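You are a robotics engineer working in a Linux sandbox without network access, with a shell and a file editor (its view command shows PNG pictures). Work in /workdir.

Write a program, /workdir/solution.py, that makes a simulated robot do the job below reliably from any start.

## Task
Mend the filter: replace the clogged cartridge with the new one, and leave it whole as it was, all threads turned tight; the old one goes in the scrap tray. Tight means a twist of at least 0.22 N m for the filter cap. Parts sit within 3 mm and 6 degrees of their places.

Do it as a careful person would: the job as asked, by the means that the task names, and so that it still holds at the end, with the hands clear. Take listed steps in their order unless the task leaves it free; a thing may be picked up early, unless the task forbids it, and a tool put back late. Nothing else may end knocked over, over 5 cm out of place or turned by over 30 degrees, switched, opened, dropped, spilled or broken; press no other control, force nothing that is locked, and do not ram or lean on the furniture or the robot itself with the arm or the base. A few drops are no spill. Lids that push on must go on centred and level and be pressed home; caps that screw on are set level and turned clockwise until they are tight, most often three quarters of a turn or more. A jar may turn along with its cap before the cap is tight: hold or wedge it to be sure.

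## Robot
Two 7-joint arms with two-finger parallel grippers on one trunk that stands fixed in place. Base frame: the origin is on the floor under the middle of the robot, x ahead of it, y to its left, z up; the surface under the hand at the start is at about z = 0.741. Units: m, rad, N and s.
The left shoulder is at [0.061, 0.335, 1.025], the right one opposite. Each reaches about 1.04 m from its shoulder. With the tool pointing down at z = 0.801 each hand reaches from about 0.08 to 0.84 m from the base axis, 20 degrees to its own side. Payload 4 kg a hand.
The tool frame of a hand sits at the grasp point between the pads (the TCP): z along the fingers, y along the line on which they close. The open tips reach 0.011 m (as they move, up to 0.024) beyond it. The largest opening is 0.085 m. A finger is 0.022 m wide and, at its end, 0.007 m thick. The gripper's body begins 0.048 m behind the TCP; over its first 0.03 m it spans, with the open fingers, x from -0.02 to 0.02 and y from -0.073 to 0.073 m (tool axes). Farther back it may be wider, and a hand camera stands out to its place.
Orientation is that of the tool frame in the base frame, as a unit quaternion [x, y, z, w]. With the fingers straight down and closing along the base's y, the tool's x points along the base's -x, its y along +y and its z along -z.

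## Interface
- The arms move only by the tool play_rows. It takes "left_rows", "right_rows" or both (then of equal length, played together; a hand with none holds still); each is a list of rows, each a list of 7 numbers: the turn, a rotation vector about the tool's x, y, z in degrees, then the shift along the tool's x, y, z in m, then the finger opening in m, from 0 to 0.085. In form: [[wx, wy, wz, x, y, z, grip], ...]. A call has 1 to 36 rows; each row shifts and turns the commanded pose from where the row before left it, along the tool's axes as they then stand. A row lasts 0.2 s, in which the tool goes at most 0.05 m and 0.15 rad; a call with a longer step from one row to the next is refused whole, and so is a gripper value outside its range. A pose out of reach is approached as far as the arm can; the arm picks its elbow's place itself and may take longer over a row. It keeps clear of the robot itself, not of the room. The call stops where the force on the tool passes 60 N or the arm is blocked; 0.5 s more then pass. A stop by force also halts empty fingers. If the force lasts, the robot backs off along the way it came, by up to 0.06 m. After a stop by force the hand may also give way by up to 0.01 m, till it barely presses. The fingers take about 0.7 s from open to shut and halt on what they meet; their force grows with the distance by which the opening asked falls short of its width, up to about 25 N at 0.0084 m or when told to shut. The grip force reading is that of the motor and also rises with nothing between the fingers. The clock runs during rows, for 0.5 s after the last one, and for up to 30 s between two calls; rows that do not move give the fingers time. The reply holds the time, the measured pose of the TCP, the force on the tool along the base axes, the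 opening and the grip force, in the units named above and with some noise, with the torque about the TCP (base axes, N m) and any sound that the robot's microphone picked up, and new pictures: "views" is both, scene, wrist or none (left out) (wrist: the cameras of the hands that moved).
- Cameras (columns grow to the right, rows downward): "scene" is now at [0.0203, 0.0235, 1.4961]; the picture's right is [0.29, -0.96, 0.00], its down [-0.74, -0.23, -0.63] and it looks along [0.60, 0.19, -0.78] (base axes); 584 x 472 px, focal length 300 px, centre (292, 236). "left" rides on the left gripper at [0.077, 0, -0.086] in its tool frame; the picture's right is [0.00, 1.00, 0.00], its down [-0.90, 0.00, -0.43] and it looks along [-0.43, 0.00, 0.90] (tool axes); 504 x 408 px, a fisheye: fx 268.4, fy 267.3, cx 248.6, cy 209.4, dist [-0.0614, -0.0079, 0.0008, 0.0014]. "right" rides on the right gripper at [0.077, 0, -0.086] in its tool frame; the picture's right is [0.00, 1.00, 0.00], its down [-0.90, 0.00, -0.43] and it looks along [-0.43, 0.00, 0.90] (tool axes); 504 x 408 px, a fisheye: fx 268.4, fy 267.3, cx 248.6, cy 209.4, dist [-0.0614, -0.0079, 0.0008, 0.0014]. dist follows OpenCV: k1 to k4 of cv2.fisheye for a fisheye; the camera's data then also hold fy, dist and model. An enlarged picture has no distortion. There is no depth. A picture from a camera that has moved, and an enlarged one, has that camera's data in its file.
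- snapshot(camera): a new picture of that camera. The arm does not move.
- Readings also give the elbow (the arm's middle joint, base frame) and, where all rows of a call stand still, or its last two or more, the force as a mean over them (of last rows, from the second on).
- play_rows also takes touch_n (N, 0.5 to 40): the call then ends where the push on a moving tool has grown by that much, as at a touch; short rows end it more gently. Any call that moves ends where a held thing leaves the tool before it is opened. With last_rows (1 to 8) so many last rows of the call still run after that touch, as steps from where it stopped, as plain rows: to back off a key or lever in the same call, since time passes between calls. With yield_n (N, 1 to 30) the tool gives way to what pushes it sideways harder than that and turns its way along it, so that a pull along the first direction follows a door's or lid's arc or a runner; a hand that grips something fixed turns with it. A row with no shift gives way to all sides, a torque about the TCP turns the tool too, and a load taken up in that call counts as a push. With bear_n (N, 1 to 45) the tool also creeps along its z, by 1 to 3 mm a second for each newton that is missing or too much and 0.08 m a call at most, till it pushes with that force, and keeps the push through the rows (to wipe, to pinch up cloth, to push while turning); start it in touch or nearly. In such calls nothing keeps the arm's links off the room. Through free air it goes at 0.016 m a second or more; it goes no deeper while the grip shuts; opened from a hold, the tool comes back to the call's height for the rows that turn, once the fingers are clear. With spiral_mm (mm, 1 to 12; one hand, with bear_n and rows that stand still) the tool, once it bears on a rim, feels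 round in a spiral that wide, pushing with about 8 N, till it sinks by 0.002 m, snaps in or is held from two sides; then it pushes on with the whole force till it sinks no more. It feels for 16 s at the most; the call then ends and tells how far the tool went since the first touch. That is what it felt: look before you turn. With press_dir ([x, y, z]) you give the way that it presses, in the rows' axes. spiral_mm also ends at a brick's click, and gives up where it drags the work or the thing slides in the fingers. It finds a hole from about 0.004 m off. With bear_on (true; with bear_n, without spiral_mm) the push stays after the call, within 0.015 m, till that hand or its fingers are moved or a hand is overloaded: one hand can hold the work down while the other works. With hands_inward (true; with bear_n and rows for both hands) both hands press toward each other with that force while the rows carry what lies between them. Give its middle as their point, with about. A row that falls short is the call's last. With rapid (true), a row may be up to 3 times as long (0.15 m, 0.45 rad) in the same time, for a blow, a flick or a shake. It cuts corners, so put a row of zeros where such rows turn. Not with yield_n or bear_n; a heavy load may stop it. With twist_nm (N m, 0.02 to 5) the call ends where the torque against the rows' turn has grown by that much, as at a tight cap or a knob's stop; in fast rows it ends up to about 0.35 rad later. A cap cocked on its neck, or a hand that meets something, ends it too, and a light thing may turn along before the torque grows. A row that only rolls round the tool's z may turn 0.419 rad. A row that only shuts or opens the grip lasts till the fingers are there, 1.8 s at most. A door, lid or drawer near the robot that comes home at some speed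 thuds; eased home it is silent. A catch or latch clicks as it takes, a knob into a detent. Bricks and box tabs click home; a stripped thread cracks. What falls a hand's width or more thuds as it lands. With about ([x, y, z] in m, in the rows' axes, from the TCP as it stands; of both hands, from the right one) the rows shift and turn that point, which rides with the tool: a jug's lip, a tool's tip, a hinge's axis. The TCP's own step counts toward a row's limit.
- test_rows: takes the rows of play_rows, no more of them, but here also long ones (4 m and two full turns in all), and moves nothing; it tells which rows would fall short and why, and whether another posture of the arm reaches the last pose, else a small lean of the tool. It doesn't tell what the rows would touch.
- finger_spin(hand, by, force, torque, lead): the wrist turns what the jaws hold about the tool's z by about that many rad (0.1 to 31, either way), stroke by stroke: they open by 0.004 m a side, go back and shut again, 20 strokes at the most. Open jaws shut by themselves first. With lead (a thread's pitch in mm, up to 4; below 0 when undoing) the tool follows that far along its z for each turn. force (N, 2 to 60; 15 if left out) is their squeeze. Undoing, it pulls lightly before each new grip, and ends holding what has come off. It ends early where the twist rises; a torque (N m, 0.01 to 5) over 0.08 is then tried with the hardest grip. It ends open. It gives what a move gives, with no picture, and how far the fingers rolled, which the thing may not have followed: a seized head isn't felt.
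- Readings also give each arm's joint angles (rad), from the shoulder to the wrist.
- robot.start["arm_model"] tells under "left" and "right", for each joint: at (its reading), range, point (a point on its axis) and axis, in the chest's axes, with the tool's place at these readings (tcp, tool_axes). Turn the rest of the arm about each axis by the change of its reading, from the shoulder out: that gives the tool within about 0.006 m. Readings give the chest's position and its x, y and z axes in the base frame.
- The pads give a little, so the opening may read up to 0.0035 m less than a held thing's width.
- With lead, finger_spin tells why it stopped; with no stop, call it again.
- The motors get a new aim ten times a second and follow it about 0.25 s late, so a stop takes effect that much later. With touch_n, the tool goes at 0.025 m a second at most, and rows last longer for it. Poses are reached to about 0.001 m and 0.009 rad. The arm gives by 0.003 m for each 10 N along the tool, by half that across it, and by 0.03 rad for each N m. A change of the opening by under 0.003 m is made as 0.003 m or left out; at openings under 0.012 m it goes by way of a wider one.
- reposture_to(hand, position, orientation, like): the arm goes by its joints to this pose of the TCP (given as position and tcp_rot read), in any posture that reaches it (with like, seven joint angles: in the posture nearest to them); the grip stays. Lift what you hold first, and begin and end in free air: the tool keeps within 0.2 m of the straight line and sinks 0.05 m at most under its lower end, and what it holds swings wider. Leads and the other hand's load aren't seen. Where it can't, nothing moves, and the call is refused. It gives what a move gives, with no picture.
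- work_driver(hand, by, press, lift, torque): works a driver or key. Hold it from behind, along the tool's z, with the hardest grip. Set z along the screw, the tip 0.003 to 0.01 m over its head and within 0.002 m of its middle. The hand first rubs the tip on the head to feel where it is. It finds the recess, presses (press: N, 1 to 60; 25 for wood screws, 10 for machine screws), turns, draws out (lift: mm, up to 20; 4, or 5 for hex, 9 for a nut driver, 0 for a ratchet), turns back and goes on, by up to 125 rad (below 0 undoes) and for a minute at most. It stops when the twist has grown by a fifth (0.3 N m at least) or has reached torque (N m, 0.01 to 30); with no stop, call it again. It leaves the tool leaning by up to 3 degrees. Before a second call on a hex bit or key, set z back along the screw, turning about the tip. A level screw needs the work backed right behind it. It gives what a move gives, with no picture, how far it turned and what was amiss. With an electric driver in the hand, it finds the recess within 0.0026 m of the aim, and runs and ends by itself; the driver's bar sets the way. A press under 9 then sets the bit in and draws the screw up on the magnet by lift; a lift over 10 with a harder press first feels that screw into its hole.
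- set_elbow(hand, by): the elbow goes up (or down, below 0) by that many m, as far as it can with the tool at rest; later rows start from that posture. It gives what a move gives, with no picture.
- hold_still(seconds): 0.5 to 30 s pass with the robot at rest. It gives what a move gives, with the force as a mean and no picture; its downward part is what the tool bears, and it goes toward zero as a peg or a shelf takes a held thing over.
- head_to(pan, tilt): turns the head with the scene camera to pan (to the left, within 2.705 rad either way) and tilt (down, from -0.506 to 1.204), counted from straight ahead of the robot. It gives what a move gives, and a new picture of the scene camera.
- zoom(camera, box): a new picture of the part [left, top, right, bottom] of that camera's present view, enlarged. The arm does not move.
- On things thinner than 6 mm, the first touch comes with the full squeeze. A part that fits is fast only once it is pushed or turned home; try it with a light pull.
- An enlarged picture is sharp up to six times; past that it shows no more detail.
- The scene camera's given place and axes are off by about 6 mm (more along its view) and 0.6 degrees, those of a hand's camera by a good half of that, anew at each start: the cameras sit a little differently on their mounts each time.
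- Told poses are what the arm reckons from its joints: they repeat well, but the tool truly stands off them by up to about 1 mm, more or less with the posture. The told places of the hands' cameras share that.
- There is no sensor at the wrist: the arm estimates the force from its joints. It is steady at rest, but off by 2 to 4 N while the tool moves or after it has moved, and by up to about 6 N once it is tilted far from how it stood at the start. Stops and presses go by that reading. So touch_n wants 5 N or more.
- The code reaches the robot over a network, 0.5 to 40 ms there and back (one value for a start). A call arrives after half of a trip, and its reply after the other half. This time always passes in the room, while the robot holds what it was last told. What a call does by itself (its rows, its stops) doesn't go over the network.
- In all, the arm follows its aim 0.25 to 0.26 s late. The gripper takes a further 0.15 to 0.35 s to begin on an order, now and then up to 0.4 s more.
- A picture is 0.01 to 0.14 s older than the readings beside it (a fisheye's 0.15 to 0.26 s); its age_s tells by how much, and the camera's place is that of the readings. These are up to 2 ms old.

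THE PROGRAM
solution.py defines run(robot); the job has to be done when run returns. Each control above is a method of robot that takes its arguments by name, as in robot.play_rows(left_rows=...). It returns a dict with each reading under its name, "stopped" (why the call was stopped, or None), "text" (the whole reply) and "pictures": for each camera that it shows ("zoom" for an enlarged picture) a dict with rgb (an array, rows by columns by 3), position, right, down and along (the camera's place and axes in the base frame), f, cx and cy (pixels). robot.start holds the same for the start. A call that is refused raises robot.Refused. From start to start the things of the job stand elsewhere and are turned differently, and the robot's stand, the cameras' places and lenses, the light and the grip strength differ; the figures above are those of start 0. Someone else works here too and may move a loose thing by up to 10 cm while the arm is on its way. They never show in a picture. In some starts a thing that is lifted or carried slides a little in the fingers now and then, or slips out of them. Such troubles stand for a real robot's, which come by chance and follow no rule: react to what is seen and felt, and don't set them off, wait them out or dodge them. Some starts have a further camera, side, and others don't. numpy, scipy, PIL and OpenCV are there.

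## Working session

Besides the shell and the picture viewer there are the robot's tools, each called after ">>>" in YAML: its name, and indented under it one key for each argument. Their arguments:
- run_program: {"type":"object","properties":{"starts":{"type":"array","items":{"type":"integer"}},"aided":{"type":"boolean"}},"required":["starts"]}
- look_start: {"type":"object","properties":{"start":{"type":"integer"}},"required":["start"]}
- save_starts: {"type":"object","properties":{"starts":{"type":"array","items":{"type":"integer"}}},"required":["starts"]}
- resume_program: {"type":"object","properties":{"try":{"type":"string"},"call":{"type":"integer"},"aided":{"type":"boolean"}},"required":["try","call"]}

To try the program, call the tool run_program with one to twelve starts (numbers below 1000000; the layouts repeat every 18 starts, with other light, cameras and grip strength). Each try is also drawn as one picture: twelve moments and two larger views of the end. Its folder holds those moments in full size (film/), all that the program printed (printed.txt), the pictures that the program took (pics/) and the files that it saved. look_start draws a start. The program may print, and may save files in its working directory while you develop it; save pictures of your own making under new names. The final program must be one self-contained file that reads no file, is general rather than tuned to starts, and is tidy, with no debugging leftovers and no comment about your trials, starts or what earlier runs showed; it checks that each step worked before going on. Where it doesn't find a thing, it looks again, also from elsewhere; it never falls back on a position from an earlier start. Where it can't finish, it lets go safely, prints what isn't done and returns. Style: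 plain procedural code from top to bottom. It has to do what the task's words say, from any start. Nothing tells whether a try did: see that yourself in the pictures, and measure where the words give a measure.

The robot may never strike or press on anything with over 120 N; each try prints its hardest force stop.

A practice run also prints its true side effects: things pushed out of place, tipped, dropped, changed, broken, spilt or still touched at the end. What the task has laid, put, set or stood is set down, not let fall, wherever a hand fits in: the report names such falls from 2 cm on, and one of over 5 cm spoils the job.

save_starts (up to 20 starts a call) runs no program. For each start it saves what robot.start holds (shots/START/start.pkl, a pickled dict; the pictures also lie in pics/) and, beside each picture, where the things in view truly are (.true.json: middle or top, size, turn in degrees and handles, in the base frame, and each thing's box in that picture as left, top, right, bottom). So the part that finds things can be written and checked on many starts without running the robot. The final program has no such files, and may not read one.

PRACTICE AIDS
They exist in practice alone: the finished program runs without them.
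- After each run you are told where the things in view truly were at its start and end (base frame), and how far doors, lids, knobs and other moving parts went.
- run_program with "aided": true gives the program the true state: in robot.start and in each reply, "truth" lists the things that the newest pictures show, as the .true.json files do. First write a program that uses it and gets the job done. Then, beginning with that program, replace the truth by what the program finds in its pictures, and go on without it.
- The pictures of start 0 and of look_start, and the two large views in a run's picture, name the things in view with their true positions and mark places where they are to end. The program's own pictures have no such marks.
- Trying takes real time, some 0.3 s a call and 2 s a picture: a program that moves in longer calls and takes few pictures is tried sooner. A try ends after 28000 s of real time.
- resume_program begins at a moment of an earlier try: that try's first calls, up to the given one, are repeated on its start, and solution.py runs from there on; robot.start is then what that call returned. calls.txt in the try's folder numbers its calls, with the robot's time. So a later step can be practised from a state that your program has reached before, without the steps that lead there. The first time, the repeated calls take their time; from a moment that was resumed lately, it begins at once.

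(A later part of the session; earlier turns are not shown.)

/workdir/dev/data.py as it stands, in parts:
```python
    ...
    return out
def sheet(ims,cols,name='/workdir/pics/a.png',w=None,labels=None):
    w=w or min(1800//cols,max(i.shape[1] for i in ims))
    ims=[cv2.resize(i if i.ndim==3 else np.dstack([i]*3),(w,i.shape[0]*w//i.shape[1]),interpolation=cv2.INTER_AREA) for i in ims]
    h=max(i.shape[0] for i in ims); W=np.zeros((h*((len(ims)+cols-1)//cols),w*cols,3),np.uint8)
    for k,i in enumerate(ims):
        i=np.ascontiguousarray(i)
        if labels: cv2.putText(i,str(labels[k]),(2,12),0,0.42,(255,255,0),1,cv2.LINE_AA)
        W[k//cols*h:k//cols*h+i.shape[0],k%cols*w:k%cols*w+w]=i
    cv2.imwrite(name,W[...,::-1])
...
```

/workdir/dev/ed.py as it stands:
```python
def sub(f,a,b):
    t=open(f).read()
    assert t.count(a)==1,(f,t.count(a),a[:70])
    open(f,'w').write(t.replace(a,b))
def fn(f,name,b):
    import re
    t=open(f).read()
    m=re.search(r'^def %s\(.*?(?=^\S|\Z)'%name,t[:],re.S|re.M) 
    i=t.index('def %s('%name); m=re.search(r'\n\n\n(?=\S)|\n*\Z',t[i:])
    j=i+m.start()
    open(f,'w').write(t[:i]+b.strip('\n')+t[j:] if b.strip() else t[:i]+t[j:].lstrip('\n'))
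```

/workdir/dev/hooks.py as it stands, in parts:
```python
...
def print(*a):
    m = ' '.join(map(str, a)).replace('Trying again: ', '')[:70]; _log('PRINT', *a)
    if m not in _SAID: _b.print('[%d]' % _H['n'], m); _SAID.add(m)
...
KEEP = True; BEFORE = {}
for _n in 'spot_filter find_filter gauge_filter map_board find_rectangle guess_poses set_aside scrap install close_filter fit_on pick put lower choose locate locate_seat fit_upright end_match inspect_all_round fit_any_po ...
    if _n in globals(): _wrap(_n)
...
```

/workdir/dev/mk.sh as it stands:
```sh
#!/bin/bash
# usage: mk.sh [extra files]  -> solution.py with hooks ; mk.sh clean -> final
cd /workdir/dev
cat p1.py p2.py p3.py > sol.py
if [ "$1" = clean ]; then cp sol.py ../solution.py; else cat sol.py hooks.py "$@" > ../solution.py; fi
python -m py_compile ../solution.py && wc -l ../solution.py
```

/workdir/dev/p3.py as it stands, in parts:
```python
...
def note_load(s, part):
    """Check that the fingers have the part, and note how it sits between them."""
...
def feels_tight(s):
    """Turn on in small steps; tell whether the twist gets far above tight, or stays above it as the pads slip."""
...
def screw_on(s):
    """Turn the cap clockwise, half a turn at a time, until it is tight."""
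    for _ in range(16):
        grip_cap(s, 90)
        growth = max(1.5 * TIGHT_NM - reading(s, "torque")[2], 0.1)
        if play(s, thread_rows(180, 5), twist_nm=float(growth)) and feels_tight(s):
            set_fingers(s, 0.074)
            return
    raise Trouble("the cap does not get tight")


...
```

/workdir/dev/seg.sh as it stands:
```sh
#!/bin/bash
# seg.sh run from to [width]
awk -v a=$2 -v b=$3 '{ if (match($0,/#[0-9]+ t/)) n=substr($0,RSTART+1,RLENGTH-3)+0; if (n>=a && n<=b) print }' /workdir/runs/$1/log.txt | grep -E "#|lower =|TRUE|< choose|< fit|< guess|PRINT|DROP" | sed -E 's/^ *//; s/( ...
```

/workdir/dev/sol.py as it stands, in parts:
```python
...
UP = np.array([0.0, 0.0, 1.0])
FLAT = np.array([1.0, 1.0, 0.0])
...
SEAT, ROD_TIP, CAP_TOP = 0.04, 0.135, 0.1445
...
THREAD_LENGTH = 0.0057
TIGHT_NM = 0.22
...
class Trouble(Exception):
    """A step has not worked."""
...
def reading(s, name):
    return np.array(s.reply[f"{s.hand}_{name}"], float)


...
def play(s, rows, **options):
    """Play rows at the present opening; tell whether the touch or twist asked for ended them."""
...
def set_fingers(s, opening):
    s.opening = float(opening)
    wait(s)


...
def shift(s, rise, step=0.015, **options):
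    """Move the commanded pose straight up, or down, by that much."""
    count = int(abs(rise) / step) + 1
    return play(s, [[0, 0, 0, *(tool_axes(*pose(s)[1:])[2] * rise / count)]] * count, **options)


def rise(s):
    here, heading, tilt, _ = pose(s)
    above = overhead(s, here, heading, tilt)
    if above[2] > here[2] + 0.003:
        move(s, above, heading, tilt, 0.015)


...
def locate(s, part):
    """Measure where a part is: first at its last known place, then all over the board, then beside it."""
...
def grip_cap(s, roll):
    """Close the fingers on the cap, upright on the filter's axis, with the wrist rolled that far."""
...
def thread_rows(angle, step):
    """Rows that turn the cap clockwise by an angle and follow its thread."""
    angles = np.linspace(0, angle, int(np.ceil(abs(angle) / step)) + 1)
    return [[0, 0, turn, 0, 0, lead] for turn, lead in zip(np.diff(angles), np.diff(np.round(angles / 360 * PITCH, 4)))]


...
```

>>> run_program:
  starts: [135,107,1]
  aided: true

```text
start 135: the program ran to its end; ended at 131 s after 113 calls; force stops 0; side effects: none; picture: runs/023_start135/film.png
truly, at the start (base frame, m): new cartridge middle [0.726, 0.171, 0.784], turned 66.0 degrees; filter bowl middle [0.64, 0.019, 0.828], turned -95.0 degrees; filter cap middle [0.64, 0.019, 0.877], turned -95.0 degrees; clogged cartridge middle [0.64, 0.019, 0.824], turned -95.0 degrees; scrap tray top [0.616, -0.137, 0.75], turned -95.0 degrees; scrap tray middle [0.616, -0.137, 0.761], turned -95.0 degrees; filter body middle [0.64, 0.019, 0.813], turned -95.0 degrees
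truly, at the end (base frame, m): new cartridge middle [0.726, 0.171, 0.784], turned 66.0 degrees; filter bowl middle [0.64, 0.019, 0.828], turned -96.0 degrees; filter cap middle [0.64, 0.019, 0.877], turned -111.0 degrees; clogged cartridge middle [0.64, 0.019, 0.824], turned -95.0 degrees; scrap tray top [0.616, -0.137, 0.75], turned -95.0 degrees; filter body middle [0.64, 0.019, 0.813], turned -95.0 degrees; filter work board middle [0.7, 0.014, 0.741], turned -95.0 degrees; scrap tray middle [0.616, -0.137, 0.761], turned -95.0 degrees; filter leaflet middle [0.868, -0.001, 0.878], turned -95.0 degrees; green coupling middle [0.727, 0.33, 0.754], turned -130.0 degrees; orange coupling middle [0.821, 0.322, 0.754], turned -125.0 degrees; blue coupling middle [0.779, 0.386, 0.754], turned -97.0 degrees
weight 13.0 0.0
rest 3 F [-1.8  0.1  2.8] [-95.0, -95.0] False
undo pressed -5 -1 0 -5 -8 -6 -2 -5 2 5 1 4 F [-2.8  0.5  8.6] [-95.0, -60.0] False
tighten 7 -8 0 4 2 6 16 9 8 2 19 19 34 39 33 56 59 52 65 80 76 72 F [-0.8 -0.6  0.4] [-95.0, -109.0] False
tighten pressed 48 44 87 102 92 87 70 71 64 56 47 36 F [ 0.6 -0.3  2.4] [-95.0, -111.0] False
    unscrew(s)
    ~~~~~~~^^^
  File "solution.py", line 1190, in unscrew
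    raise ValueError('done')
ValueError: done

calls 113 time 130.7 hand left cpu 5

start 107: the program ran to its end; ended at 127 s after 113 calls; force stops 0; side effects: none; picture: runs/023_start107/film.png
truly, at the start (base frame, m): new cartridge middle [0.507, 0.235, 0.783], turned -126.0 degrees; filter bowl middle [0.526, 0.125, 0.827], turned -81.0 degrees; filter cap middle [0.526, 0.125, 0.877], turned -81.0 degrees; clogged cartridge middle [0.526, 0.125, 0.823], turned -81.0 degrees; scrap tray top [0.54, -0.033, 0.749], turned -81.0 degrees; scrap tray middle [0.54, -0.033, 0.76], turned -81.0 degrees; filter body middle [0.526, 0.125, 0.813], turned -81.0 degrees
truly, at the end (base frame, m): new cartridge middle [0.507, 0.235, 0.783], turned -126.0 degrees; filter bowl middle [0.526, 0.123, 0.827], turned -84.0 degrees; filter cap middle [0.526, 0.123, 0.877], turned -103.0 degrees; clogged cartridge middle [0.526, 0.123, 0.823], turned -84.0 degrees; scrap tray top [0.54, -0.033, 0.749], turned -81.0 degrees; filter body middle [0.526, 0.123, 0.813], turned -84.0 degrees; filter work board middle [0.585, 0.134, 0.741], turned -81.0 degrees; scrap tray middle [0.54, -0.033, 0.76], turned -81.0 degrees; filter leaflet middle [0.752, 0.159, 0.878], turned -81.0 degrees; green coupling middle [0.537, 0.447, 0.753], turned -116.0 degrees; orange coupling middle [0.63, 0.461, 0.753], turned -112.0 degrees; blue coupling middle [0.575, 0.514, 0.753], turned -84.0 degrees
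weight 15.5 0.0021
rest 2 F [ 0.2 -0.4 -0.4] [-81.0, -81.0] False
undo pressed -13 -13 -9 -4 -14 -8 -16 -6 -6 2 -18 -11 F [-3.6  0.7  8.7] [-81.0, -46.0] False
tighten -15 -19 -16 -10 -9 -15 -5 -13 -10 -13 -11 -2 14 0 35 51 60 76 82 53 93 87 F [-1.2 -1.1  0.2] [-84.0, -100.0] False
tighten pressed 47 101 124 89 75 62 64 61 49 34 66 87 F [-0.1 -4.   5.5] [-84.0, -103.0] False
    unscrew(s)
    ~~~~~~~^^^
  File "solution.py", line 1190, in unscrew
    raise ValueError('done')
ValueError: done

calls 113 time 127.3 hand left cpu 5

start 1: the program ran to its end; ended at 129 s after 112 calls; force stops 0; side effects: none; picture: runs/023_start1/film.png
truly, at the start (base frame, m): new cartridge middle [0.453, 0.219, 0.786], turned 132.0 degrees; filter bowl middle [0.544, 0.052, 0.83], turned -78.0 degrees; filter cap middle [0.544, 0.052, 0.88], turned -78.0 degrees; clogged cartridge middle [0.544, 0.052, 0.826], turned -78.0 degrees; scrap tray top [0.566, -0.104, 0.752], turned -78.0 degrees; green coupling middle [0.537, 0.375, 0.756], turned -113.0 degrees; scrap tray middle [0.566, -0.104, 0.763], turned -78.0 degrees; blue coupling middle [0.571, 0.443, 0.756], turned -81.0 degrees; orange coupling middle [0.629, 0.394, 0.756], turned -109.0 degrees; filter body middle [0.544, 0.052, 0.815], turned -78.0 degrees; pink coupling middle [0.663, 0.462, 0.756], turned -81.0 degrees; green tube middle [0.495, 0.583, 0.751]; filter work board middle [0.602, 0.064, 0.743], turned -78.0 degrees; filter leaflet middle [0.768, 0.098, 0.881], turned -78.0 degrees
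truly, at the end (base frame, m): new cartridge middle [0.453, 0.218, 0.786], turned 132.0 degrees; filter bowl middle [0.543, 0.053, 0.83], turned -87.0 degrees; filter cap middle [0.543, 0.053, 0.88], turned -108.0 degrees; clogged cartridge middle [0.543, 0.053, 0.826], turned -87.0 degrees; scrap tray top [0.566, -0.105, 0.752], turned -78.0 degrees; filter body middle [0.543, 0.053, 0.815], turned -87.0 degrees; filter work board middle [0.602, 0.064, 0.743], turned -78.0 degrees; scrap tray middle [0.566, -0.105, 0.763], turned -78.0 degrees; filter leaflet middle [0.768, 0.098, 0.881], turned -78.0 degrees; green coupling middle [0.537, 0.375, 0.756], turned -113.0 degrees; orange coupling middle [0.629, 0.394, 0.756], turned -109.0 degrees; blue coupling middle [0.571, 0.443, 0.756], turned -81.0 degrees
weight 15.0 0.0015
rest -8 F [0.2 0.6 0.5] [-78.0, -78.0] False
undo pressed -2 -21 4 10 8 -4 -1 -16 -15 -14 -25 -19 F [-1.8  0.9  9.6] [-78.0, -42.0] False
tighten -6 1 6 3 -8 -7 -10 -2 1 -3 -7 -1 14 24 45 57 18 77 62 73 71 86 F [ 0.6 -1.6 -0.7] [-85.0, -102.0] False
tighten pressed 111 114 133 74 75 77 56 64 39 84 123 123 F [-1.1 -2.6  3.9] [-87.0, -108.0] False
    unscrew(s)
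    ~~~~~~~^^^
  File "solution.py", line 1190, in unscrew
    raise ValueError('done')
ValueError: done

calls 112 time 129.0 hand left cpu 5
```

```bash
cd /workdir && dev/seg.sh 022_start135 102 122 170; ls runs/022_start135/film | head -20; dev/seg.sh 020_start109 116 150 170 | grep -B12 -m1 "TRUE.*body"
```

```text
#102 t178.7 [0.538, 0.141, 0.7673] F [-1.5, 0.4, 1.1] Tz 0.16 w 0.0778  
#103 t181.5 [0.5377, 0.1405, 0.9262] F [-1.6, 0.6, 0.1] Tz 0.12 w 0.0778  
#104 t183.0 [0.6407, 0.0191, 0.926] F [-0.8, 1.1, -0.2] Tz 0.13 w 0.0853  
#105 t183.8 [0.6395, 0.0198, 0.9197] F [0.1, 0.6, -1.7] Tz 0.17 w 0.0853  
TRUE bowl[0.644, 0.025, 0.828] t0 y-15 cap[0.545, 0.138, 0.758] t0 y-98 old[0.644, 0.025, 0.824] t0 y-13 body[0.644, 0.025, 0.813] t0 y-11
#106 t184.7 [0.6396, 0.0201, 0.9195] F [0.1, 0.7, -1.7] Tz 0.16 w 0.0853  
< fit_upright = True bowl[0.6439, 0.0252, 0.8274][0.0, 0.0, 1.0]
< choose = ([0.6439, 0.0252, 0.8535],2.432,15)
#109 t186.4 [0.6393, 0.0203, 0.9254] F [1.1, 1.3, -1.4] Tz 0.03 w 0.0763  
#110 t187.9 [0.6443, 0.0245, 0.9263] F [-1.7, 1.4, -1.7] Tz -0.11 w 0.0763  
#111 t188.6 [0.6436, 0.025, 0.9085] F [-1.2, 1.3, -0.2] Tz 0.09 w 0.0763  
#112 t191.5 [0.6439, 0.0263, 0.8533] F [-1.8, 1.1, -0.1] Tz 0.14 w 0.0763  
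#113 t193.3 [0.6439, 0.0261, 0.8534] F [-1.9, 0.8, -0.8] Tz 0.08 w 0.0554  
#114 t195.6 [0.6436, 0.0261, 0.9869] F [-0.8, 0.2, -3.1] Tz -0.11 w 0.0554  
< choose = ([0.5085, 0.0328, 0.8138],-33.53,14.95)
#116 t197.9 [0.5078, 0.0336, 0.9315] F [-1.8, 0.6, -0.8] Tz 0.16 w 0.0554  
#117 t200.2 [0.5089, 0.0309, 0.8495] F [-1.6, 1.6, -0.3] Tz 0.09 w 0.0554  
#118 t203.7 [0.5086, 0.0324, 0.8133] F [-1.2, 1.0, -0.1] Tz 0.08 w 0.0554 STOP 
#119 t204.4 [0.5086, 0.0323, 0.8132] F [-2.2, 1.1, 3.1] Tz 0.1 w 0.0554  
#120 t205.9 [0.5085, 0.0336, 0.8143] F [-0.1, -0.2, -1.1] Tz 0.0 w 0.0554  
< lower = -0.0006234
#121 t207.4 [0.5085, 0.0336, 0.8144] F [-0.2, -0.3, -0.6] Tz 0.0 w 0.076  
#122 t209.5 [0.5084, 0.0329, 0.9251] F [-1.7, 0.9, -1.4] Tz -0.05 w 0.076  
00_0s.png
01_23s.png
02_53s.png
03_79s.png
04_101s.png
05_126s.png
06_168s.png
07_209s.png
08_263s.png
09_328s.png
10_433s.png
11_519s.png
#120 t200.2 [0.5402, 0.0538, 0.935] F [0.9, 1.7, -0.7] Tz 0.05 w 0.0577  
< choose = ([0.4009, 0.1285, 0.7773],-45.7,14.91)
#122 t202.4 [0.4008, 0.129, 0.9346] F [0.7, 0.2, -0.8] Tz 0.02 w 0.0577  
#123 t204.3 [0.4012, 0.1282, 0.8122] F [1.8, 0.0, -0.4] Tz 0.08 w 0.0577  
#124 t207.8 [0.4008, 0.1279, 0.7776] F [1.0, 1.0, 1.6] Tz 0.17 w 0.0577 STOP 
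#125 t208.5 [0.4008, 0.1279, 0.7775] F [0.1, 1.3, 4.9] Tz 0.18 w 0.0577  
#126 t209.2 [0.4009, 0.1278, 0.7776] F [1.5, 0.5, 0.4] Tz 0.19 w 0.0577  
< lower = 0.0001788
#127 t210.5 [0.4009, 0.1278, 0.7776] F [1.6, 0.2, 0.2] Tz 0.17 w 0.0773  
#128 t213.7 [0.4011, 0.1282, 0.9627] F [1.0, 0.3, -0.2] Tz 0.1 w 0.0773  
#129 t215.9 [0.5441, 0.0526, 0.9315] F [1.9, 1.3, 0.6] Tz 0.13 w 0.0851  
#130 t217.4 [0.5429, 0.0529, 0.9246] F [1.9, 0.7, 0.5] Tz 0.27 w 0.0851  
TRUE bowl[0.538, 0.056, 0.833] t0 y-79 cap[0.403, 0.126, 0.764] t0 y-94 old[0.538, 0.056, 0.829] t0 y-79 body[0.537, 0.056, 0.819] t0 y-80
```

```bash
cd /workdir && python - <<'EOF'
import cv2,numpy as np
ims=[]
for n in '02_53s 03_79s 04_101s 05_126s 06_168s 07_209s'.split():
    i=cv2.imread(f'runs/022_start135/film/{n}.png'); h,w=i.shape[:2]
    c=cv2.resize(i[int(h*.30):int(h*.52),int(w*.42):int(w*.58)],None,fx=3,fy=3,interpolation=cv2.INTER_CUBIC); cv2.putText(c,n,(3,15),0,.5,(0,255,255)); ims.append(c)
cv2.imwrite('pics/a.png',np.hstack(ims)); print(h,w)
EOF
```

```text
400 640
```

View /workdir/pics/a.png

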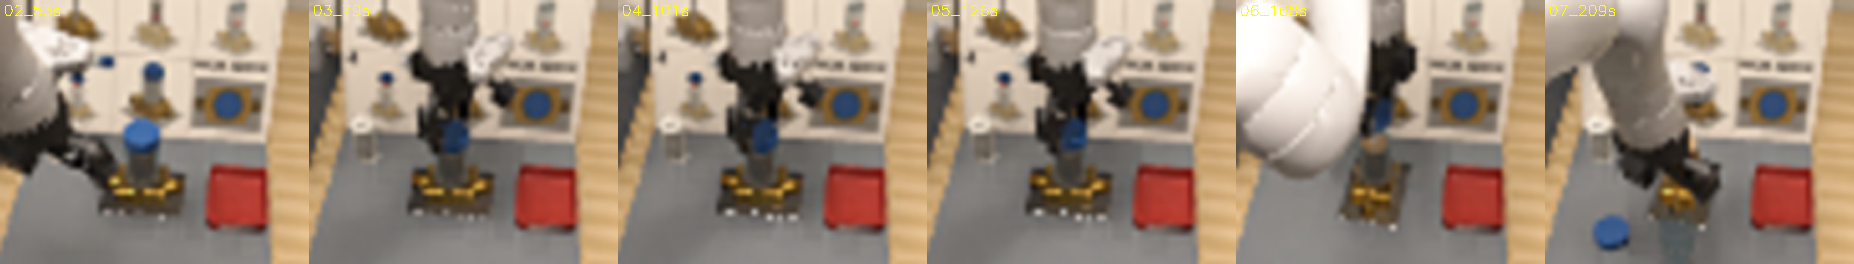

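```bash
cd /workdir && dev/seg.sh 022_start135 82 93 170; cat > dev/un.py <<'EOF'
import sys,glob,re
for p in sys.argv[1:]:
  for r in sorted(glob.glob('/workdir/runs/%s*'%p)):
    rows=[];on=False;y=[]
    for l in open(r+'/log.txt'):
        if '> unscrew' in l: on=True
        m=re.search(r'TRUE.*body(\[.*?\]) t(\d+) y(-?\d+)',l)
        if m and (not rows or len(y)<3): y.append((int(m[3]),eval(m[1]),bool(rows)))
        if on and '> put' in l: on=False
        if '> scrap' in l: break
        m=re.search(r'#\d+ t\S+ (\[.*?\]) F (\[.*?\]) Tz (\S+) w (\S+)',l)
        if on and m and float(m[4])<0.06: rows.append((eval(m[1]),eval(m[2]),float(m[3]),float(m[4])))
    n=len(rows)//3
    a=[k for k in y if not k[2]][-1]; b=y[-1]
    print(r[14:].replace('start',''),'n',n,'rise',[round((rows[3*i+2][0][2]-rows[3*i+1][0][2])*1e4) for i in range(6,n)],'dF',[round(rows[3*i+2][1][2]-rows[3*i+1][1][2]) for i in range(6,n)],'lat',[round((rows[3*i+1][1][0]**2+rows[3*i+1][1][1]**2)**.5) for i in range(n)],'dyaw',b[0]-a[0])
EOF
python dev/un.py 017 020 021 022 | sed 's/, /,/g'
```

```text
#82 t145.1 [0.6398, 0.0197, 0.8942] F [-1.1, 0.9, 0.9] Tz -0.07 w 0.0742  
#83 t148.3 [0.6392, 0.0193, 0.8966] F [-2.3, 1.7, 0.3] Tz 0.1 w 0.0742  
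#84 t149.0 [0.6392, 0.0195, 0.8931] F [-1.0, -0.4, 1.0] Tz 0.13 w 0.0742  
#85 t150.8 [0.6392, 0.0184, 0.8933] F [-0.8, 0.4, 0.3] Tz 0.08 w 0.0576  
#86 t153.9 [0.6397, 0.0197, 0.8941] F [1.4, 3.2, -0.9] Tz -0.04 w 0.0576  
#87 t154.6 [0.6396, 0.0196, 0.8954] F [0.3, 3.6, -1.5] Tz -0.08 w 0.0576  
#88 t155.9 [0.6392, 0.0192, 0.8963] F [-1.0, 1.1, -0.8] Tz -0.08 w 0.0742  
#89 t159.0 [0.6388, 0.0192, 0.8968] F [-1.7, 1.6, -0.4] Tz -0.06 w 0.0742  
#90 t159.7 [0.6396, 0.0189, 0.8927] F [-0.9, 1.1, 0.3] Tz 0.07 w 0.0742  
#91 t161.7 [0.6395, 0.0192, 0.8926] F [-0.6, 1.3, -0.1] Tz 0.09 w 0.0572  
#92 t164.8 [0.6405, 0.0188, 0.8938] F [-0.2, 0.1, -0.5] Tz -0.05 w 0.0569  
#93 t165.5 [0.6396, 0.0194, 0.8965] F [-0.4, 0.8, -0.9] Tz -0.17 w 0.0569  
017_0 n 9 rise [1,14,27] dF [-5,0,-1] lat [3,4,2,7,5,3,5,1,3] dyaw 0
017_15 n 8 rise [0,19] dF [-5,-1] lat [1,3,5,5,3,3,2,1] dyaw -1
017_16 n 8 rise [1,18] dF [-6,0] lat [2,4,1,4,4,3,3,3] dyaw 0
017_17 n 8 rise [1,17] dF [-5,-2] lat [5,2,4,3,4,3,6,2] dyaw 0
017_2 n 8 rise [0,20] dF [-4,-2] lat [4,4,5,4,5,6,2,3] dyaw 0
017_25 n 8 rise [2,17] dF [-4,-1] lat [2,3,5,6,4,2,2,2] dyaw 0
017_3 n 8 rise [0,26] dF [-5,1] lat [2,1,2,1,4,1,2,3] dyaw 0
017_4 n 8 rise [0,24] dF [-4,0] lat [3,5,4,2,3,3,2,2] dyaw 0
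017_43 n 8 rise [1,18] dF [-6,-3] lat [1,3,2,4,3,5,4,4] dyaw 0
017_61 n 8 rise [0,20] dF [-5,-2] lat [2,2,4,3,3,3,3,1] dyaw 0
017_8 n 8 rise [0,26] dF [-7,-1] lat [2,1,5,3,2,3,3,6] dyaw 0
017_9 n 8 rise [0,21] dF [-3,-1] lat [3,3,2,1,4,1,2,3] dyaw 0
020_100 n 8 rise [0,31] dF [-6,-1] lat [1,3,2,4,2,4,4,1] dyaw 1
020_101 n 9 rise [0,14,20] dF [-5,-3,-1] lat [5,5,2,3,1,6,2,2,4] dyaw 0
020_102 n 8 rise [0,17] dF [-5,-1] lat [1,2,1,2,1,3,2,0] dyaw 0
020_103 n 8 rise [0,33] dF [-4,-2] lat [3,2,1,3,3,0,1,1] dyaw 0
020_104 n 8 rise [0,18] dF [-6,-1] lat [6,4,4,5,6,6,6,2] dyaw 0
020_105 n 8 rise [0,20] dF [-4,-1] lat [3,3,4,2,4,5,3,1] dyaw 0
020_106 n 9 rise [0,0,22] dF [-6,-4,-1] lat [1,3,1,3,2,3,4,1,1] dyaw 0
020_107 n 9 rise [0,10,19] dF [-5,-4,-1] lat [5,4,5,7,4,5,5,4,5] dyaw 4
020_108 n 8 rise [1,22] dF [-5,-1] lat [4,4,4,2,3,2,3,3] dyaw -1
020_109 n 8 rise [0,17] dF [-3,-1] lat [2,4,5,3,3,3,4,1] dyaw -2
020_110 n 8 rise [0,25] dF [-6,-2] lat [2,3,3,2,3,2,5,4] dyaw 0
020_111 n 8 rise [0,15] dF [-6,-2] lat [2,2,3,1,2,2,3,2] dyaw 0
021_112 n 9 rise [0,12,28] dF [-5,-3,-1] lat [1,2,4,4,3,3,3,3,2] dyaw 0
021_113 n 8 rise [0,17] dF [-5,-1] lat [1,3,0,2,2,4,4,2] dyaw 0
021_114 n 10 rise [0,8,14,24] dF [-2,-3,-4,-2] lat [3,6,6,4,5,5,4,4,1,4] dyaw 0
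021_115 n 8 rise [0,18] dF [-5,-4] lat [3,6,3,2,3,6,2,3] dyaw 0
021_116 n 8 rise [0,22] dF [-3,-2] lat [5,6,4,5,3,4,5,4] dyaw 0
021_117 n 8 rise [0,19] dF [-4,-2] lat [4,1,3,4,3,3,1,2] dyaw 0
021_118 n 8 rise [0,17] dF [-6,-3] lat [2,2,4,3,4,4,2,3] dyaw 1
021_120 n 9 rise [0,15,20] dF [-4,-1,0] lat [6,4,4,5,6,2,5,3,4] dyaw 0
021_124 n 8 rise [0,31] dF [-4,-2] lat [6,5,4,2,2,5,3,2] dyaw 1
021_129 n 8 rise [1,18] dF [-8,-3] lat [2,3,2,2,2,4,3,1] dyaw 0
022_111 n 8 rise [0,19] dF [-6,-2] lat [4,6,3,2,1,4,2,4] dyaw 0
022_114 n 8 rise [0,24] dF [-5,-2] lat [4,2,4,2,4,3,1,2] dyaw 0
022_117 n 8 rise [0,21] dF [-4,-1] lat [1,2,5,3,3,3,3,1] dyaw 0
022_120 n 8 rise [0,35] dF [-4,-2] lat [4,4,3,3,3,3,3,3] dyaw 0
022_130 n 8 rise [0,20] dF [-3,-1] lat [1,5,2,4,3,4,1,5] dyaw 0
022_131 n 8 rise [0,21] dF [-4,-3] lat [4,4,4,4,3,4,3,2] dyaw 0
022_132 n 8 rise [0,25] dF [-4,0] lat [1,0,5,3,1,1,3,1] dyaw 0
022_133 n 8 rise [0,20] dF [-5,-1] lat [4,4,3,1,5,3,4,2] dyaw 0
022_134 n 8 rise [1,22] dF [-5,-4] lat [2,1,3,7,4,4,1,3] dyaw -3
022_135 n 9 rise [0,13,27] dF [-3,-1,0] lat [2,2,3,3,2,4,4,3,0] dyaw 84
022_137 n 8 rise [0,27] dF [-4,-2] lat [4,3,1,4,4,3,5,2] dyaw -2
022_139 n 8 rise [0,17] dF [-4,0] lat [1,1,1,1,2,3,4,3] dyaw 0
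```

```bash
cd /workdir && dev/seg.sh 020_start109 86 120 170 | grep -v "w 0.085"; grep -h "heard" runs/0[12]*/log.txt | grep -o "heard: [a-z, ]*" | sort | uniq -c
```

```text
#86 t154.2 [0.543, 0.0519, 0.9002] F [0.5, 0.6, 2.3] Tz 0.02 w 0.0577  
#87 t154.9 [0.5426, 0.0522, 0.9019] F [2.3, 0.6, 1.0] Tz -0.08 w 0.0577  
#88 t156.4 [0.5426, 0.0523, 0.9104] F [2.4, 0.5, 0.6] Tz -0.08 w 0.0577  
#89 t159.8 [0.5422, 0.0529, 0.9342] F [1.5, 0.9, 0.6] Tz 0.06 w 0.0  
DROP ('cap', 'set_aside:cap') [-0.001, 0.0, 0.1824]
#90 t160.5 [0.5422, 0.0529, 0.9342] F [1.5, 1.0, 0.7] Tz 0.03 w 0.0  
PRINT Trying again: the cap slipped out of the fingers
#91 t162.6 [0.5422, 0.0529, 0.9342] F [1.5, 1.0, 0.7] Tz 0.05 w 0.0  
#92 t163.9 [0.5422, 0.0529, 0.9342] F [1.5, 1.0, 0.7] Tz 0.05 w 0.0118  
#93 t164.9 [0.5427, 0.0525, 0.9617] F [1.2, 1.0, 0.8] Tz 0.02 w 0.0118  
#94 t168.9 [0.4243, 0.1204, 1.0755] F [2.0, 0.0, -0.6] Tz -0.11 w 0.0118  
TRUE bowl[0.543, 0.052, 0.833] t0 y-79 cap[0.543, 0.052, 0.889] t0 y-79 old[0.543, 0.052, 0.829] t0 y-79 body[0.543, 0.052, 0.819] t0 y-79
< guess_poses = (([0.5438, 0.0518, 0.8872],[-0.0983, -0.012, 0.9951]),([0.5428, 0.0533, 0.8861],[-0.0805, -0.0785, 0.9937]),([0.56, 0.0465, 0.8761],[-0.9493, 0.3134, 0.02
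< fit_any_pose = ([0.5424, 0.0521, 0.89],[0.0202, 0.0447, 0.9988],0.4198)
< fit_upright = True cap[0.5427, 0.0523, 0.8894][0.0, 0.0, 1.0]
< choose = ([0.5407, 0.0535, 0.9018],-29.91,15)
#115 t192.7 [0.5419, 0.0523, 0.9621] F [1.8, 1.3, 0.6] Tz 0.02 w 0.0773  
#116 t193.4 [0.5413, 0.0532, 0.9616] F [0.9, 1.4, 0.7] Tz 0.1 w 0.0773  
#117 t194.1 [0.5407, 0.0529, 0.9561] F [1.6, 1.5, -0.1] Tz 0.12 w 0.0773  
#118 t196.9 [0.5399, 0.0536, 0.9018] F [1.2, 1.1, 1.1] Tz 0.2 w 0.0773  
#119 t198.9 [0.54, 0.054, 0.9022] F [0.8, 0.2, 1.1] Tz 0.17 w 0.0577  
#120 t200.2 [0.5402, 0.0538, 0.935] F [0.9, 1.7, -0.7] Tz 0.05 w 0.0577  
< choose = ([0.4009, 0.1285, 0.7773],-45.7,14.91)
     78 heard: thud
      6 heard: thud, thud
      2 heard: thud, thud, thud
```

```bash
cd /workdir/dev && cat > h_probe2.py <<'EOF'
class _End(BaseException): pass
def unscrew(s):
    locate(s, s.cap)
    s.seat.centre = s.cap.centre * FLAT + UP * (s.board + SEAT)
    def state():
        r = s.robot.snapshot(camera=s.hand); T = {t['name']: t for t in r['truth'] if 'yaw' in t}
        b, c = T['filter body'], T['filter cap']; s.seat.centre[:2] += np.array(b['centre'][:2]) - _H.setdefault('b', b['centre'][:2]); _H['b'] = b['centre'][:2]
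        return '%d/%d,z%d,t%s' % (b['yaw'], c['yaw'], round((c['centre'][2] - b['centre'][2]) * 1000), c['tilt'])
    out = []
    for k in range(20):
        grip_cap(s, -90)
        mode = '' if k < 8 else 'np'[k % 2]
        if mode == 'p': shift(s, -0.003)
        play(s, thread_rows(-180, 20)); h = reading(s, 'position')[2]
        shift(s, 0.0028 + 0.003 * (mode == 'p'))
        if k > 5: out.append('%s r%d %s' % (mode, round((reading(s, 'position')[2] - h) * 1e4), state()))
    _b.print(' | '.join(out))
    set_fingers(s, 0.08); rise(s)
    raise _End
_run2 = run
def run(robot):
    try: _run2(robot)
    except _End: pass
EOF
./mk.sh h_probe2.py
```

```text
1194 ../solution.py
```

>>> run_program:
  starts: [135,107,114]
  aided: true

```text
start 135: the program ran to its end; ended at 292 s after 180 calls; force stops 0; side effects: none; picture: runs/024_start135/film.png
truly, at the start (base frame, m): new cartridge middle [0.726, 0.171, 0.784], turned 66.0 degrees; filter bowl middle [0.64, 0.019, 0.828], turned -95.0 degrees; filter cap middle [0.64, 0.019, 0.877], turned -95.0 degrees; clogged cartridge middle [0.64, 0.019, 0.824], turned -95.0 degrees; scrap tray top [0.616, -0.137, 0.75], turned -95.0 degrees; scrap tray middle [0.616, -0.137, 0.761], turned -95.0 degrees; filter body middle [0.64, 0.019, 0.813], turned -95.0 degrees
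truly, at the end (base frame, m): new cartridge middle [0.726, 0.171, 0.784], turned 66.0 degrees; filter bowl middle [0.64, 0.019, 0.828], turned -95.0 degrees; filter cap middle [0.639, 0.019, 0.883], turned -104.0 degrees; clogged cartridge middle [0.64, 0.019, 0.824], turned -95.0 degrees; scrap tray top [0.616, -0.137, 0.75], turned -95.0 degrees; filter body middle [0.64, 0.019, 0.813], turned -95.0 degrees; filter work board middle [0.7, 0.014, 0.741], turned -95.0 degrees; scrap tray middle [0.616, -0.137, 0.761], turned -95.0 degrees; filter leaflet middle [0.868, -0.001, 0.878], turned -95.0 degrees; green coupling middle [0.727, 0.33, 0.754], turned -130.0 degrees; orange coupling middle [0.821, 0.322, 0.754], turned -125.0 degrees; blue coupling middle [0.779, 0.386, 0.754], turned -97.0 degrees
 r0 -95/86,z70,t0 |  r22 -95/-94,z73,t1 | n r35 -95/82,z74,t0 | p r40 -95/-98,z74,t0 | n r14 -95/82,z73,t1 | p r29 -95/-100,z73,t0 | n r37 -95/79,z74,t0 | p r28 -95/-100,z73,t1 | n r21 -95/80,z74,t0 | p r25 -95/-101,z73,t0 | n r32 -95/77,z74,t1 | p r21 -95/-105,z73,t0 | n r34 -95/74,z74,t0 | p r21 -95/-106,z73,t0
calls 180 time 292.3 hand left cpu 5

start 107: the program ran to its end; ended at 283 s after 181 calls; force stops 0; side effects: none; picture: runs/024_start107/film.png
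truly, at the start (base frame, m): new cartridge middle [0.507, 0.235, 0.783], turned -126.0 degrees; filter bowl middle [0.526, 0.125, 0.827], turned -81.0 degrees; filter cap middle [0.526, 0.125, 0.877], turned -81.0 degrees; clogged cartridge middle [0.526, 0.125, 0.823], turned -81.0 degrees; scrap tray top [0.54, -0.033, 0.749], turned -81.0 degrees; scrap tray middle [0.54, -0.033, 0.76], turned -81.0 degrees; filter body middle [0.526, 0.125, 0.813], turned -81.0 degrees
truly, at the end (base frame, m): new cartridge middle [0.507, 0.235, 0.783], turned -126.0 degrees; filter bowl middle [0.519, 0.114, 0.827], turned -109.0 degrees; filter cap middle [0.52, 0.114, 0.883], turned -161.0 degrees; clogged cartridge middle [0.52, 0.114, 0.823], turned -146.0 degrees; scrap tray top [0.539, -0.033, 0.749], turned -81.0 degrees; filter body middle [0.52, 0.114, 0.813], turned -144.0 degrees; filter work board middle [0.585, 0.134, 0.741], turned -81.0 degrees; scrap tray middle [0.539, -0.033, 0.76], turned -81.0 degrees; filter leaflet middle [0.752, 0.159, 0.878], turned -81.0 degrees; green coupling middle [0.537, 0.447, 0.753], turned -116.0 degrees; orange coupling middle [0.63, 0.461, 0.753], turned -112.0 degrees; blue coupling middle [0.575, 0.514, 0.753], turned -84.0 degrees
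 r0 -82/101,z69,t0 |  r7 -82/-78,z71,t0 | n r27 -82/100,z73,t1 | p r26 -82/-79,z73,t1 | n r12 57/50,z75,t1 | p r34 57/-127,z77,t20 | n r21 57/43,z76,t19 | p r42 57/-141,z77,t19 | n r48 -144/21,z75,t1 | p r29 -144/-163,z73,t0 | n r19 -144/17,z72,t1 | p r31 -144/-163,z73,t0 | n r22 -144/16,z73,t0 | p r31 -144/-165,z73,t0
calls 181 time 283.2 hand left cpu 5

start 114: the program ran to its end; ended at 315 s after 181 calls; force stops 0; side effects: none; picture: runs/024_start114/film.png
truly, at the start (base frame, m): new cartridge middle [0.732, 0.158, 0.788], turned 126.0 degrees; filter bowl middle [0.673, -0.006, 0.832], turned -101.0 degrees; filter cap middle [0.673, -0.006, 0.882], turned -101.0 degrees; clogged cartridge middle [0.673, -0.006, 0.828], turned -101.0 degrees; scrap tray top [0.633, -0.159, 0.754], turned -101.0 degrees; scrap tray middle [0.633, -0.159, 0.765], turned -101.0 degrees; filter body middle [0.673, -0.006, 0.817], turned -101.0 degrees; green coupling middle [0.793, 0.294, 0.758], turned -136.0 degrees
truly, at the end (base frame, m): new cartridge middle [0.732, 0.158, 0.788], turned 126.0 degrees; filter bowl middle [0.671, -0.005, 0.832], turned -101.0 degrees; filter cap middle [0.672, -0.005, 0.888], turned -107.0 degrees; clogged cartridge middle [0.672, -0.005, 0.828], turned -101.0 degrees; scrap tray top [0.633, -0.159, 0.754], turned -101.0 degrees; filter body middle [0.672, -0.005, 0.817], turned -101.0 degrees; filter work board middle [0.732, -0.017, 0.745], turned -101.0 degrees; scrap tray middle [0.633, -0.159, 0.765], turned -101.0 degrees; filter leaflet middle [0.897, -0.05, 0.883], turned -101.0 degrees; green coupling middle [0.793, 0.294, 0.758], turned -136.0 degrees; blue coupling middle [0.851,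 0.344, 0.758], turned -103.0 degrees
 r0 -101/79,z70,t0 |  r14 -101/-101,z72,t0 | n r29 -101/79,z74,t0 | p r30 -101/-105,z74,t0 | n r22 -101/74,z73,t0 | p r26 -101/-106,z74,t0 | n r35 -101/74,z74,t0 | p r24 -101/-106,z73,t0 | n r26 -101/79,z74,t0 | p r43 -101/-102,z75,t0 | n r26 -101/76,z74,t0 | p r22 -101/-106,z73,t1 | n r36 -101/73,z75,t0 | p r25 -101/-107,z73,t0
calls 181 time 315.3 hand left cpu 5
```

```bash
cd /workdir/dev && cat > e26.py <<'EOF'
from ed import *
fn('p3.py','unscrew','''
def turn_cap(s, angle, step, limit):
    """Turn the cap clockwise by an angle; tell whether the twist reached the limit before that."""
    growth = max(limit - np.sign(angle) * reading(s, "torque")[2], 0.1)
    return play(s, thread_rows(angle, step), twist_nm=float(growth))


def lifts_off(s):
    """Pull lightly on the cap; tell whether it comes up without the filter hanging on it."""
    height = reading(s, "position")[2]
    shift(s, 0.0036)
    if reading(s, "position")[2] - height < 0.0006:
        return False
    shift(s, 0.007, 0.002)
    if reading(s, "wrist_force")[2] > -7:
        return True
    shift(s, -0.0106, 0.002)
    return False


def unscrew(s):
    """Turn the cap back until it lifts off, and keep hold of it. A stroke ends where the cap binds."""
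    locate(s, s.cap)
    s.seat.centre = s.cap.centre * FLAT + UP * (s.board + SEAT)
    for _ in range(20):
        grip_cap(s, -90)
        turn_cap(s, -180, 10, 1.8 * TIGHT_NM)
        if lifts_off(s):
            s.cap.centre = reading(s, "position") + UP * (THREAD_LENGTH - 0.0025 - s.cap.length / 2)
            s.screwed = False
            note_load(s, s.cap)
            return
    raise Trouble("the cap does not come off")
''')
sub('p3.py','''        growth = max(1.5 * TIGHT_NM - reading(s, "torque")[2], 0.1)
        if play(s, thread_rows(180, 5), twist_nm=float(growth)) and feels_tight(s):
''','''        if turn_cap(s, 180, 5, 1.5 * TIGHT_NM) and feels_tight(s):
''')
sub('hooks.py','calm_down touch_cap twist','calm_down touch_cap turn_cap lifts_off')
EOF
python e26.py && ./mk.sh; cd ..; for r in 132 134; do grep -n -E "< fit_upright = False|PRINT" runs/022_start$r/log.txt | sed 's/  */ /g' | cut -c1-150;  grep -B4 -m1 "< fit_upright = False" runs/022_start$r/log.txt | grep -E "TRUE|end_match =" | sed 's/  */ /g' | cut -c1-200; done; python dev/ev.py 022_start13[247]
```

```text
1187 ../solution.py
271: < fit_upright = False bowl[0.5477, 0.0307, 0.7893][0.0, 0.0, 1.0]
453:PRINT The filter is mended.
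 < end_match = 0.1165 bowl[0.5477, 0.0307, 0.7893][0.0, 0.0, 1.0]
226: < fit_upright = False new cartridge[0.4803, 0.143, 0.7914][0.0, 0.0, 1.0]
451:PRINT The filter is mended.
 < end_match = 0.1201 new cartridge[0.4803, 0.143, 0.7914][0.0, 0.0, 1.0]
== 022_start132
      #188 bowl rel [-175, -17, 42] t0 err [1, 0, 0] t0 sc 0.45
  #297 The filter is mended.
== 022_start134
      #166 new rel [-28, 180, 38] t0 err [0, 1, 0] t0 sc 0.57
  #295 The filter is mended.
== 022_start137
      #166 new rel [0, 181, 38] t0 err [1, -1, 1] t1 sc 0.70
  #200 the bowl slipped out of the fingers
      #228 bowl rel [47, 145, 42] t0 err [0, 0, -1] t180 sc 0.49
  #337 The filter is mended.
```

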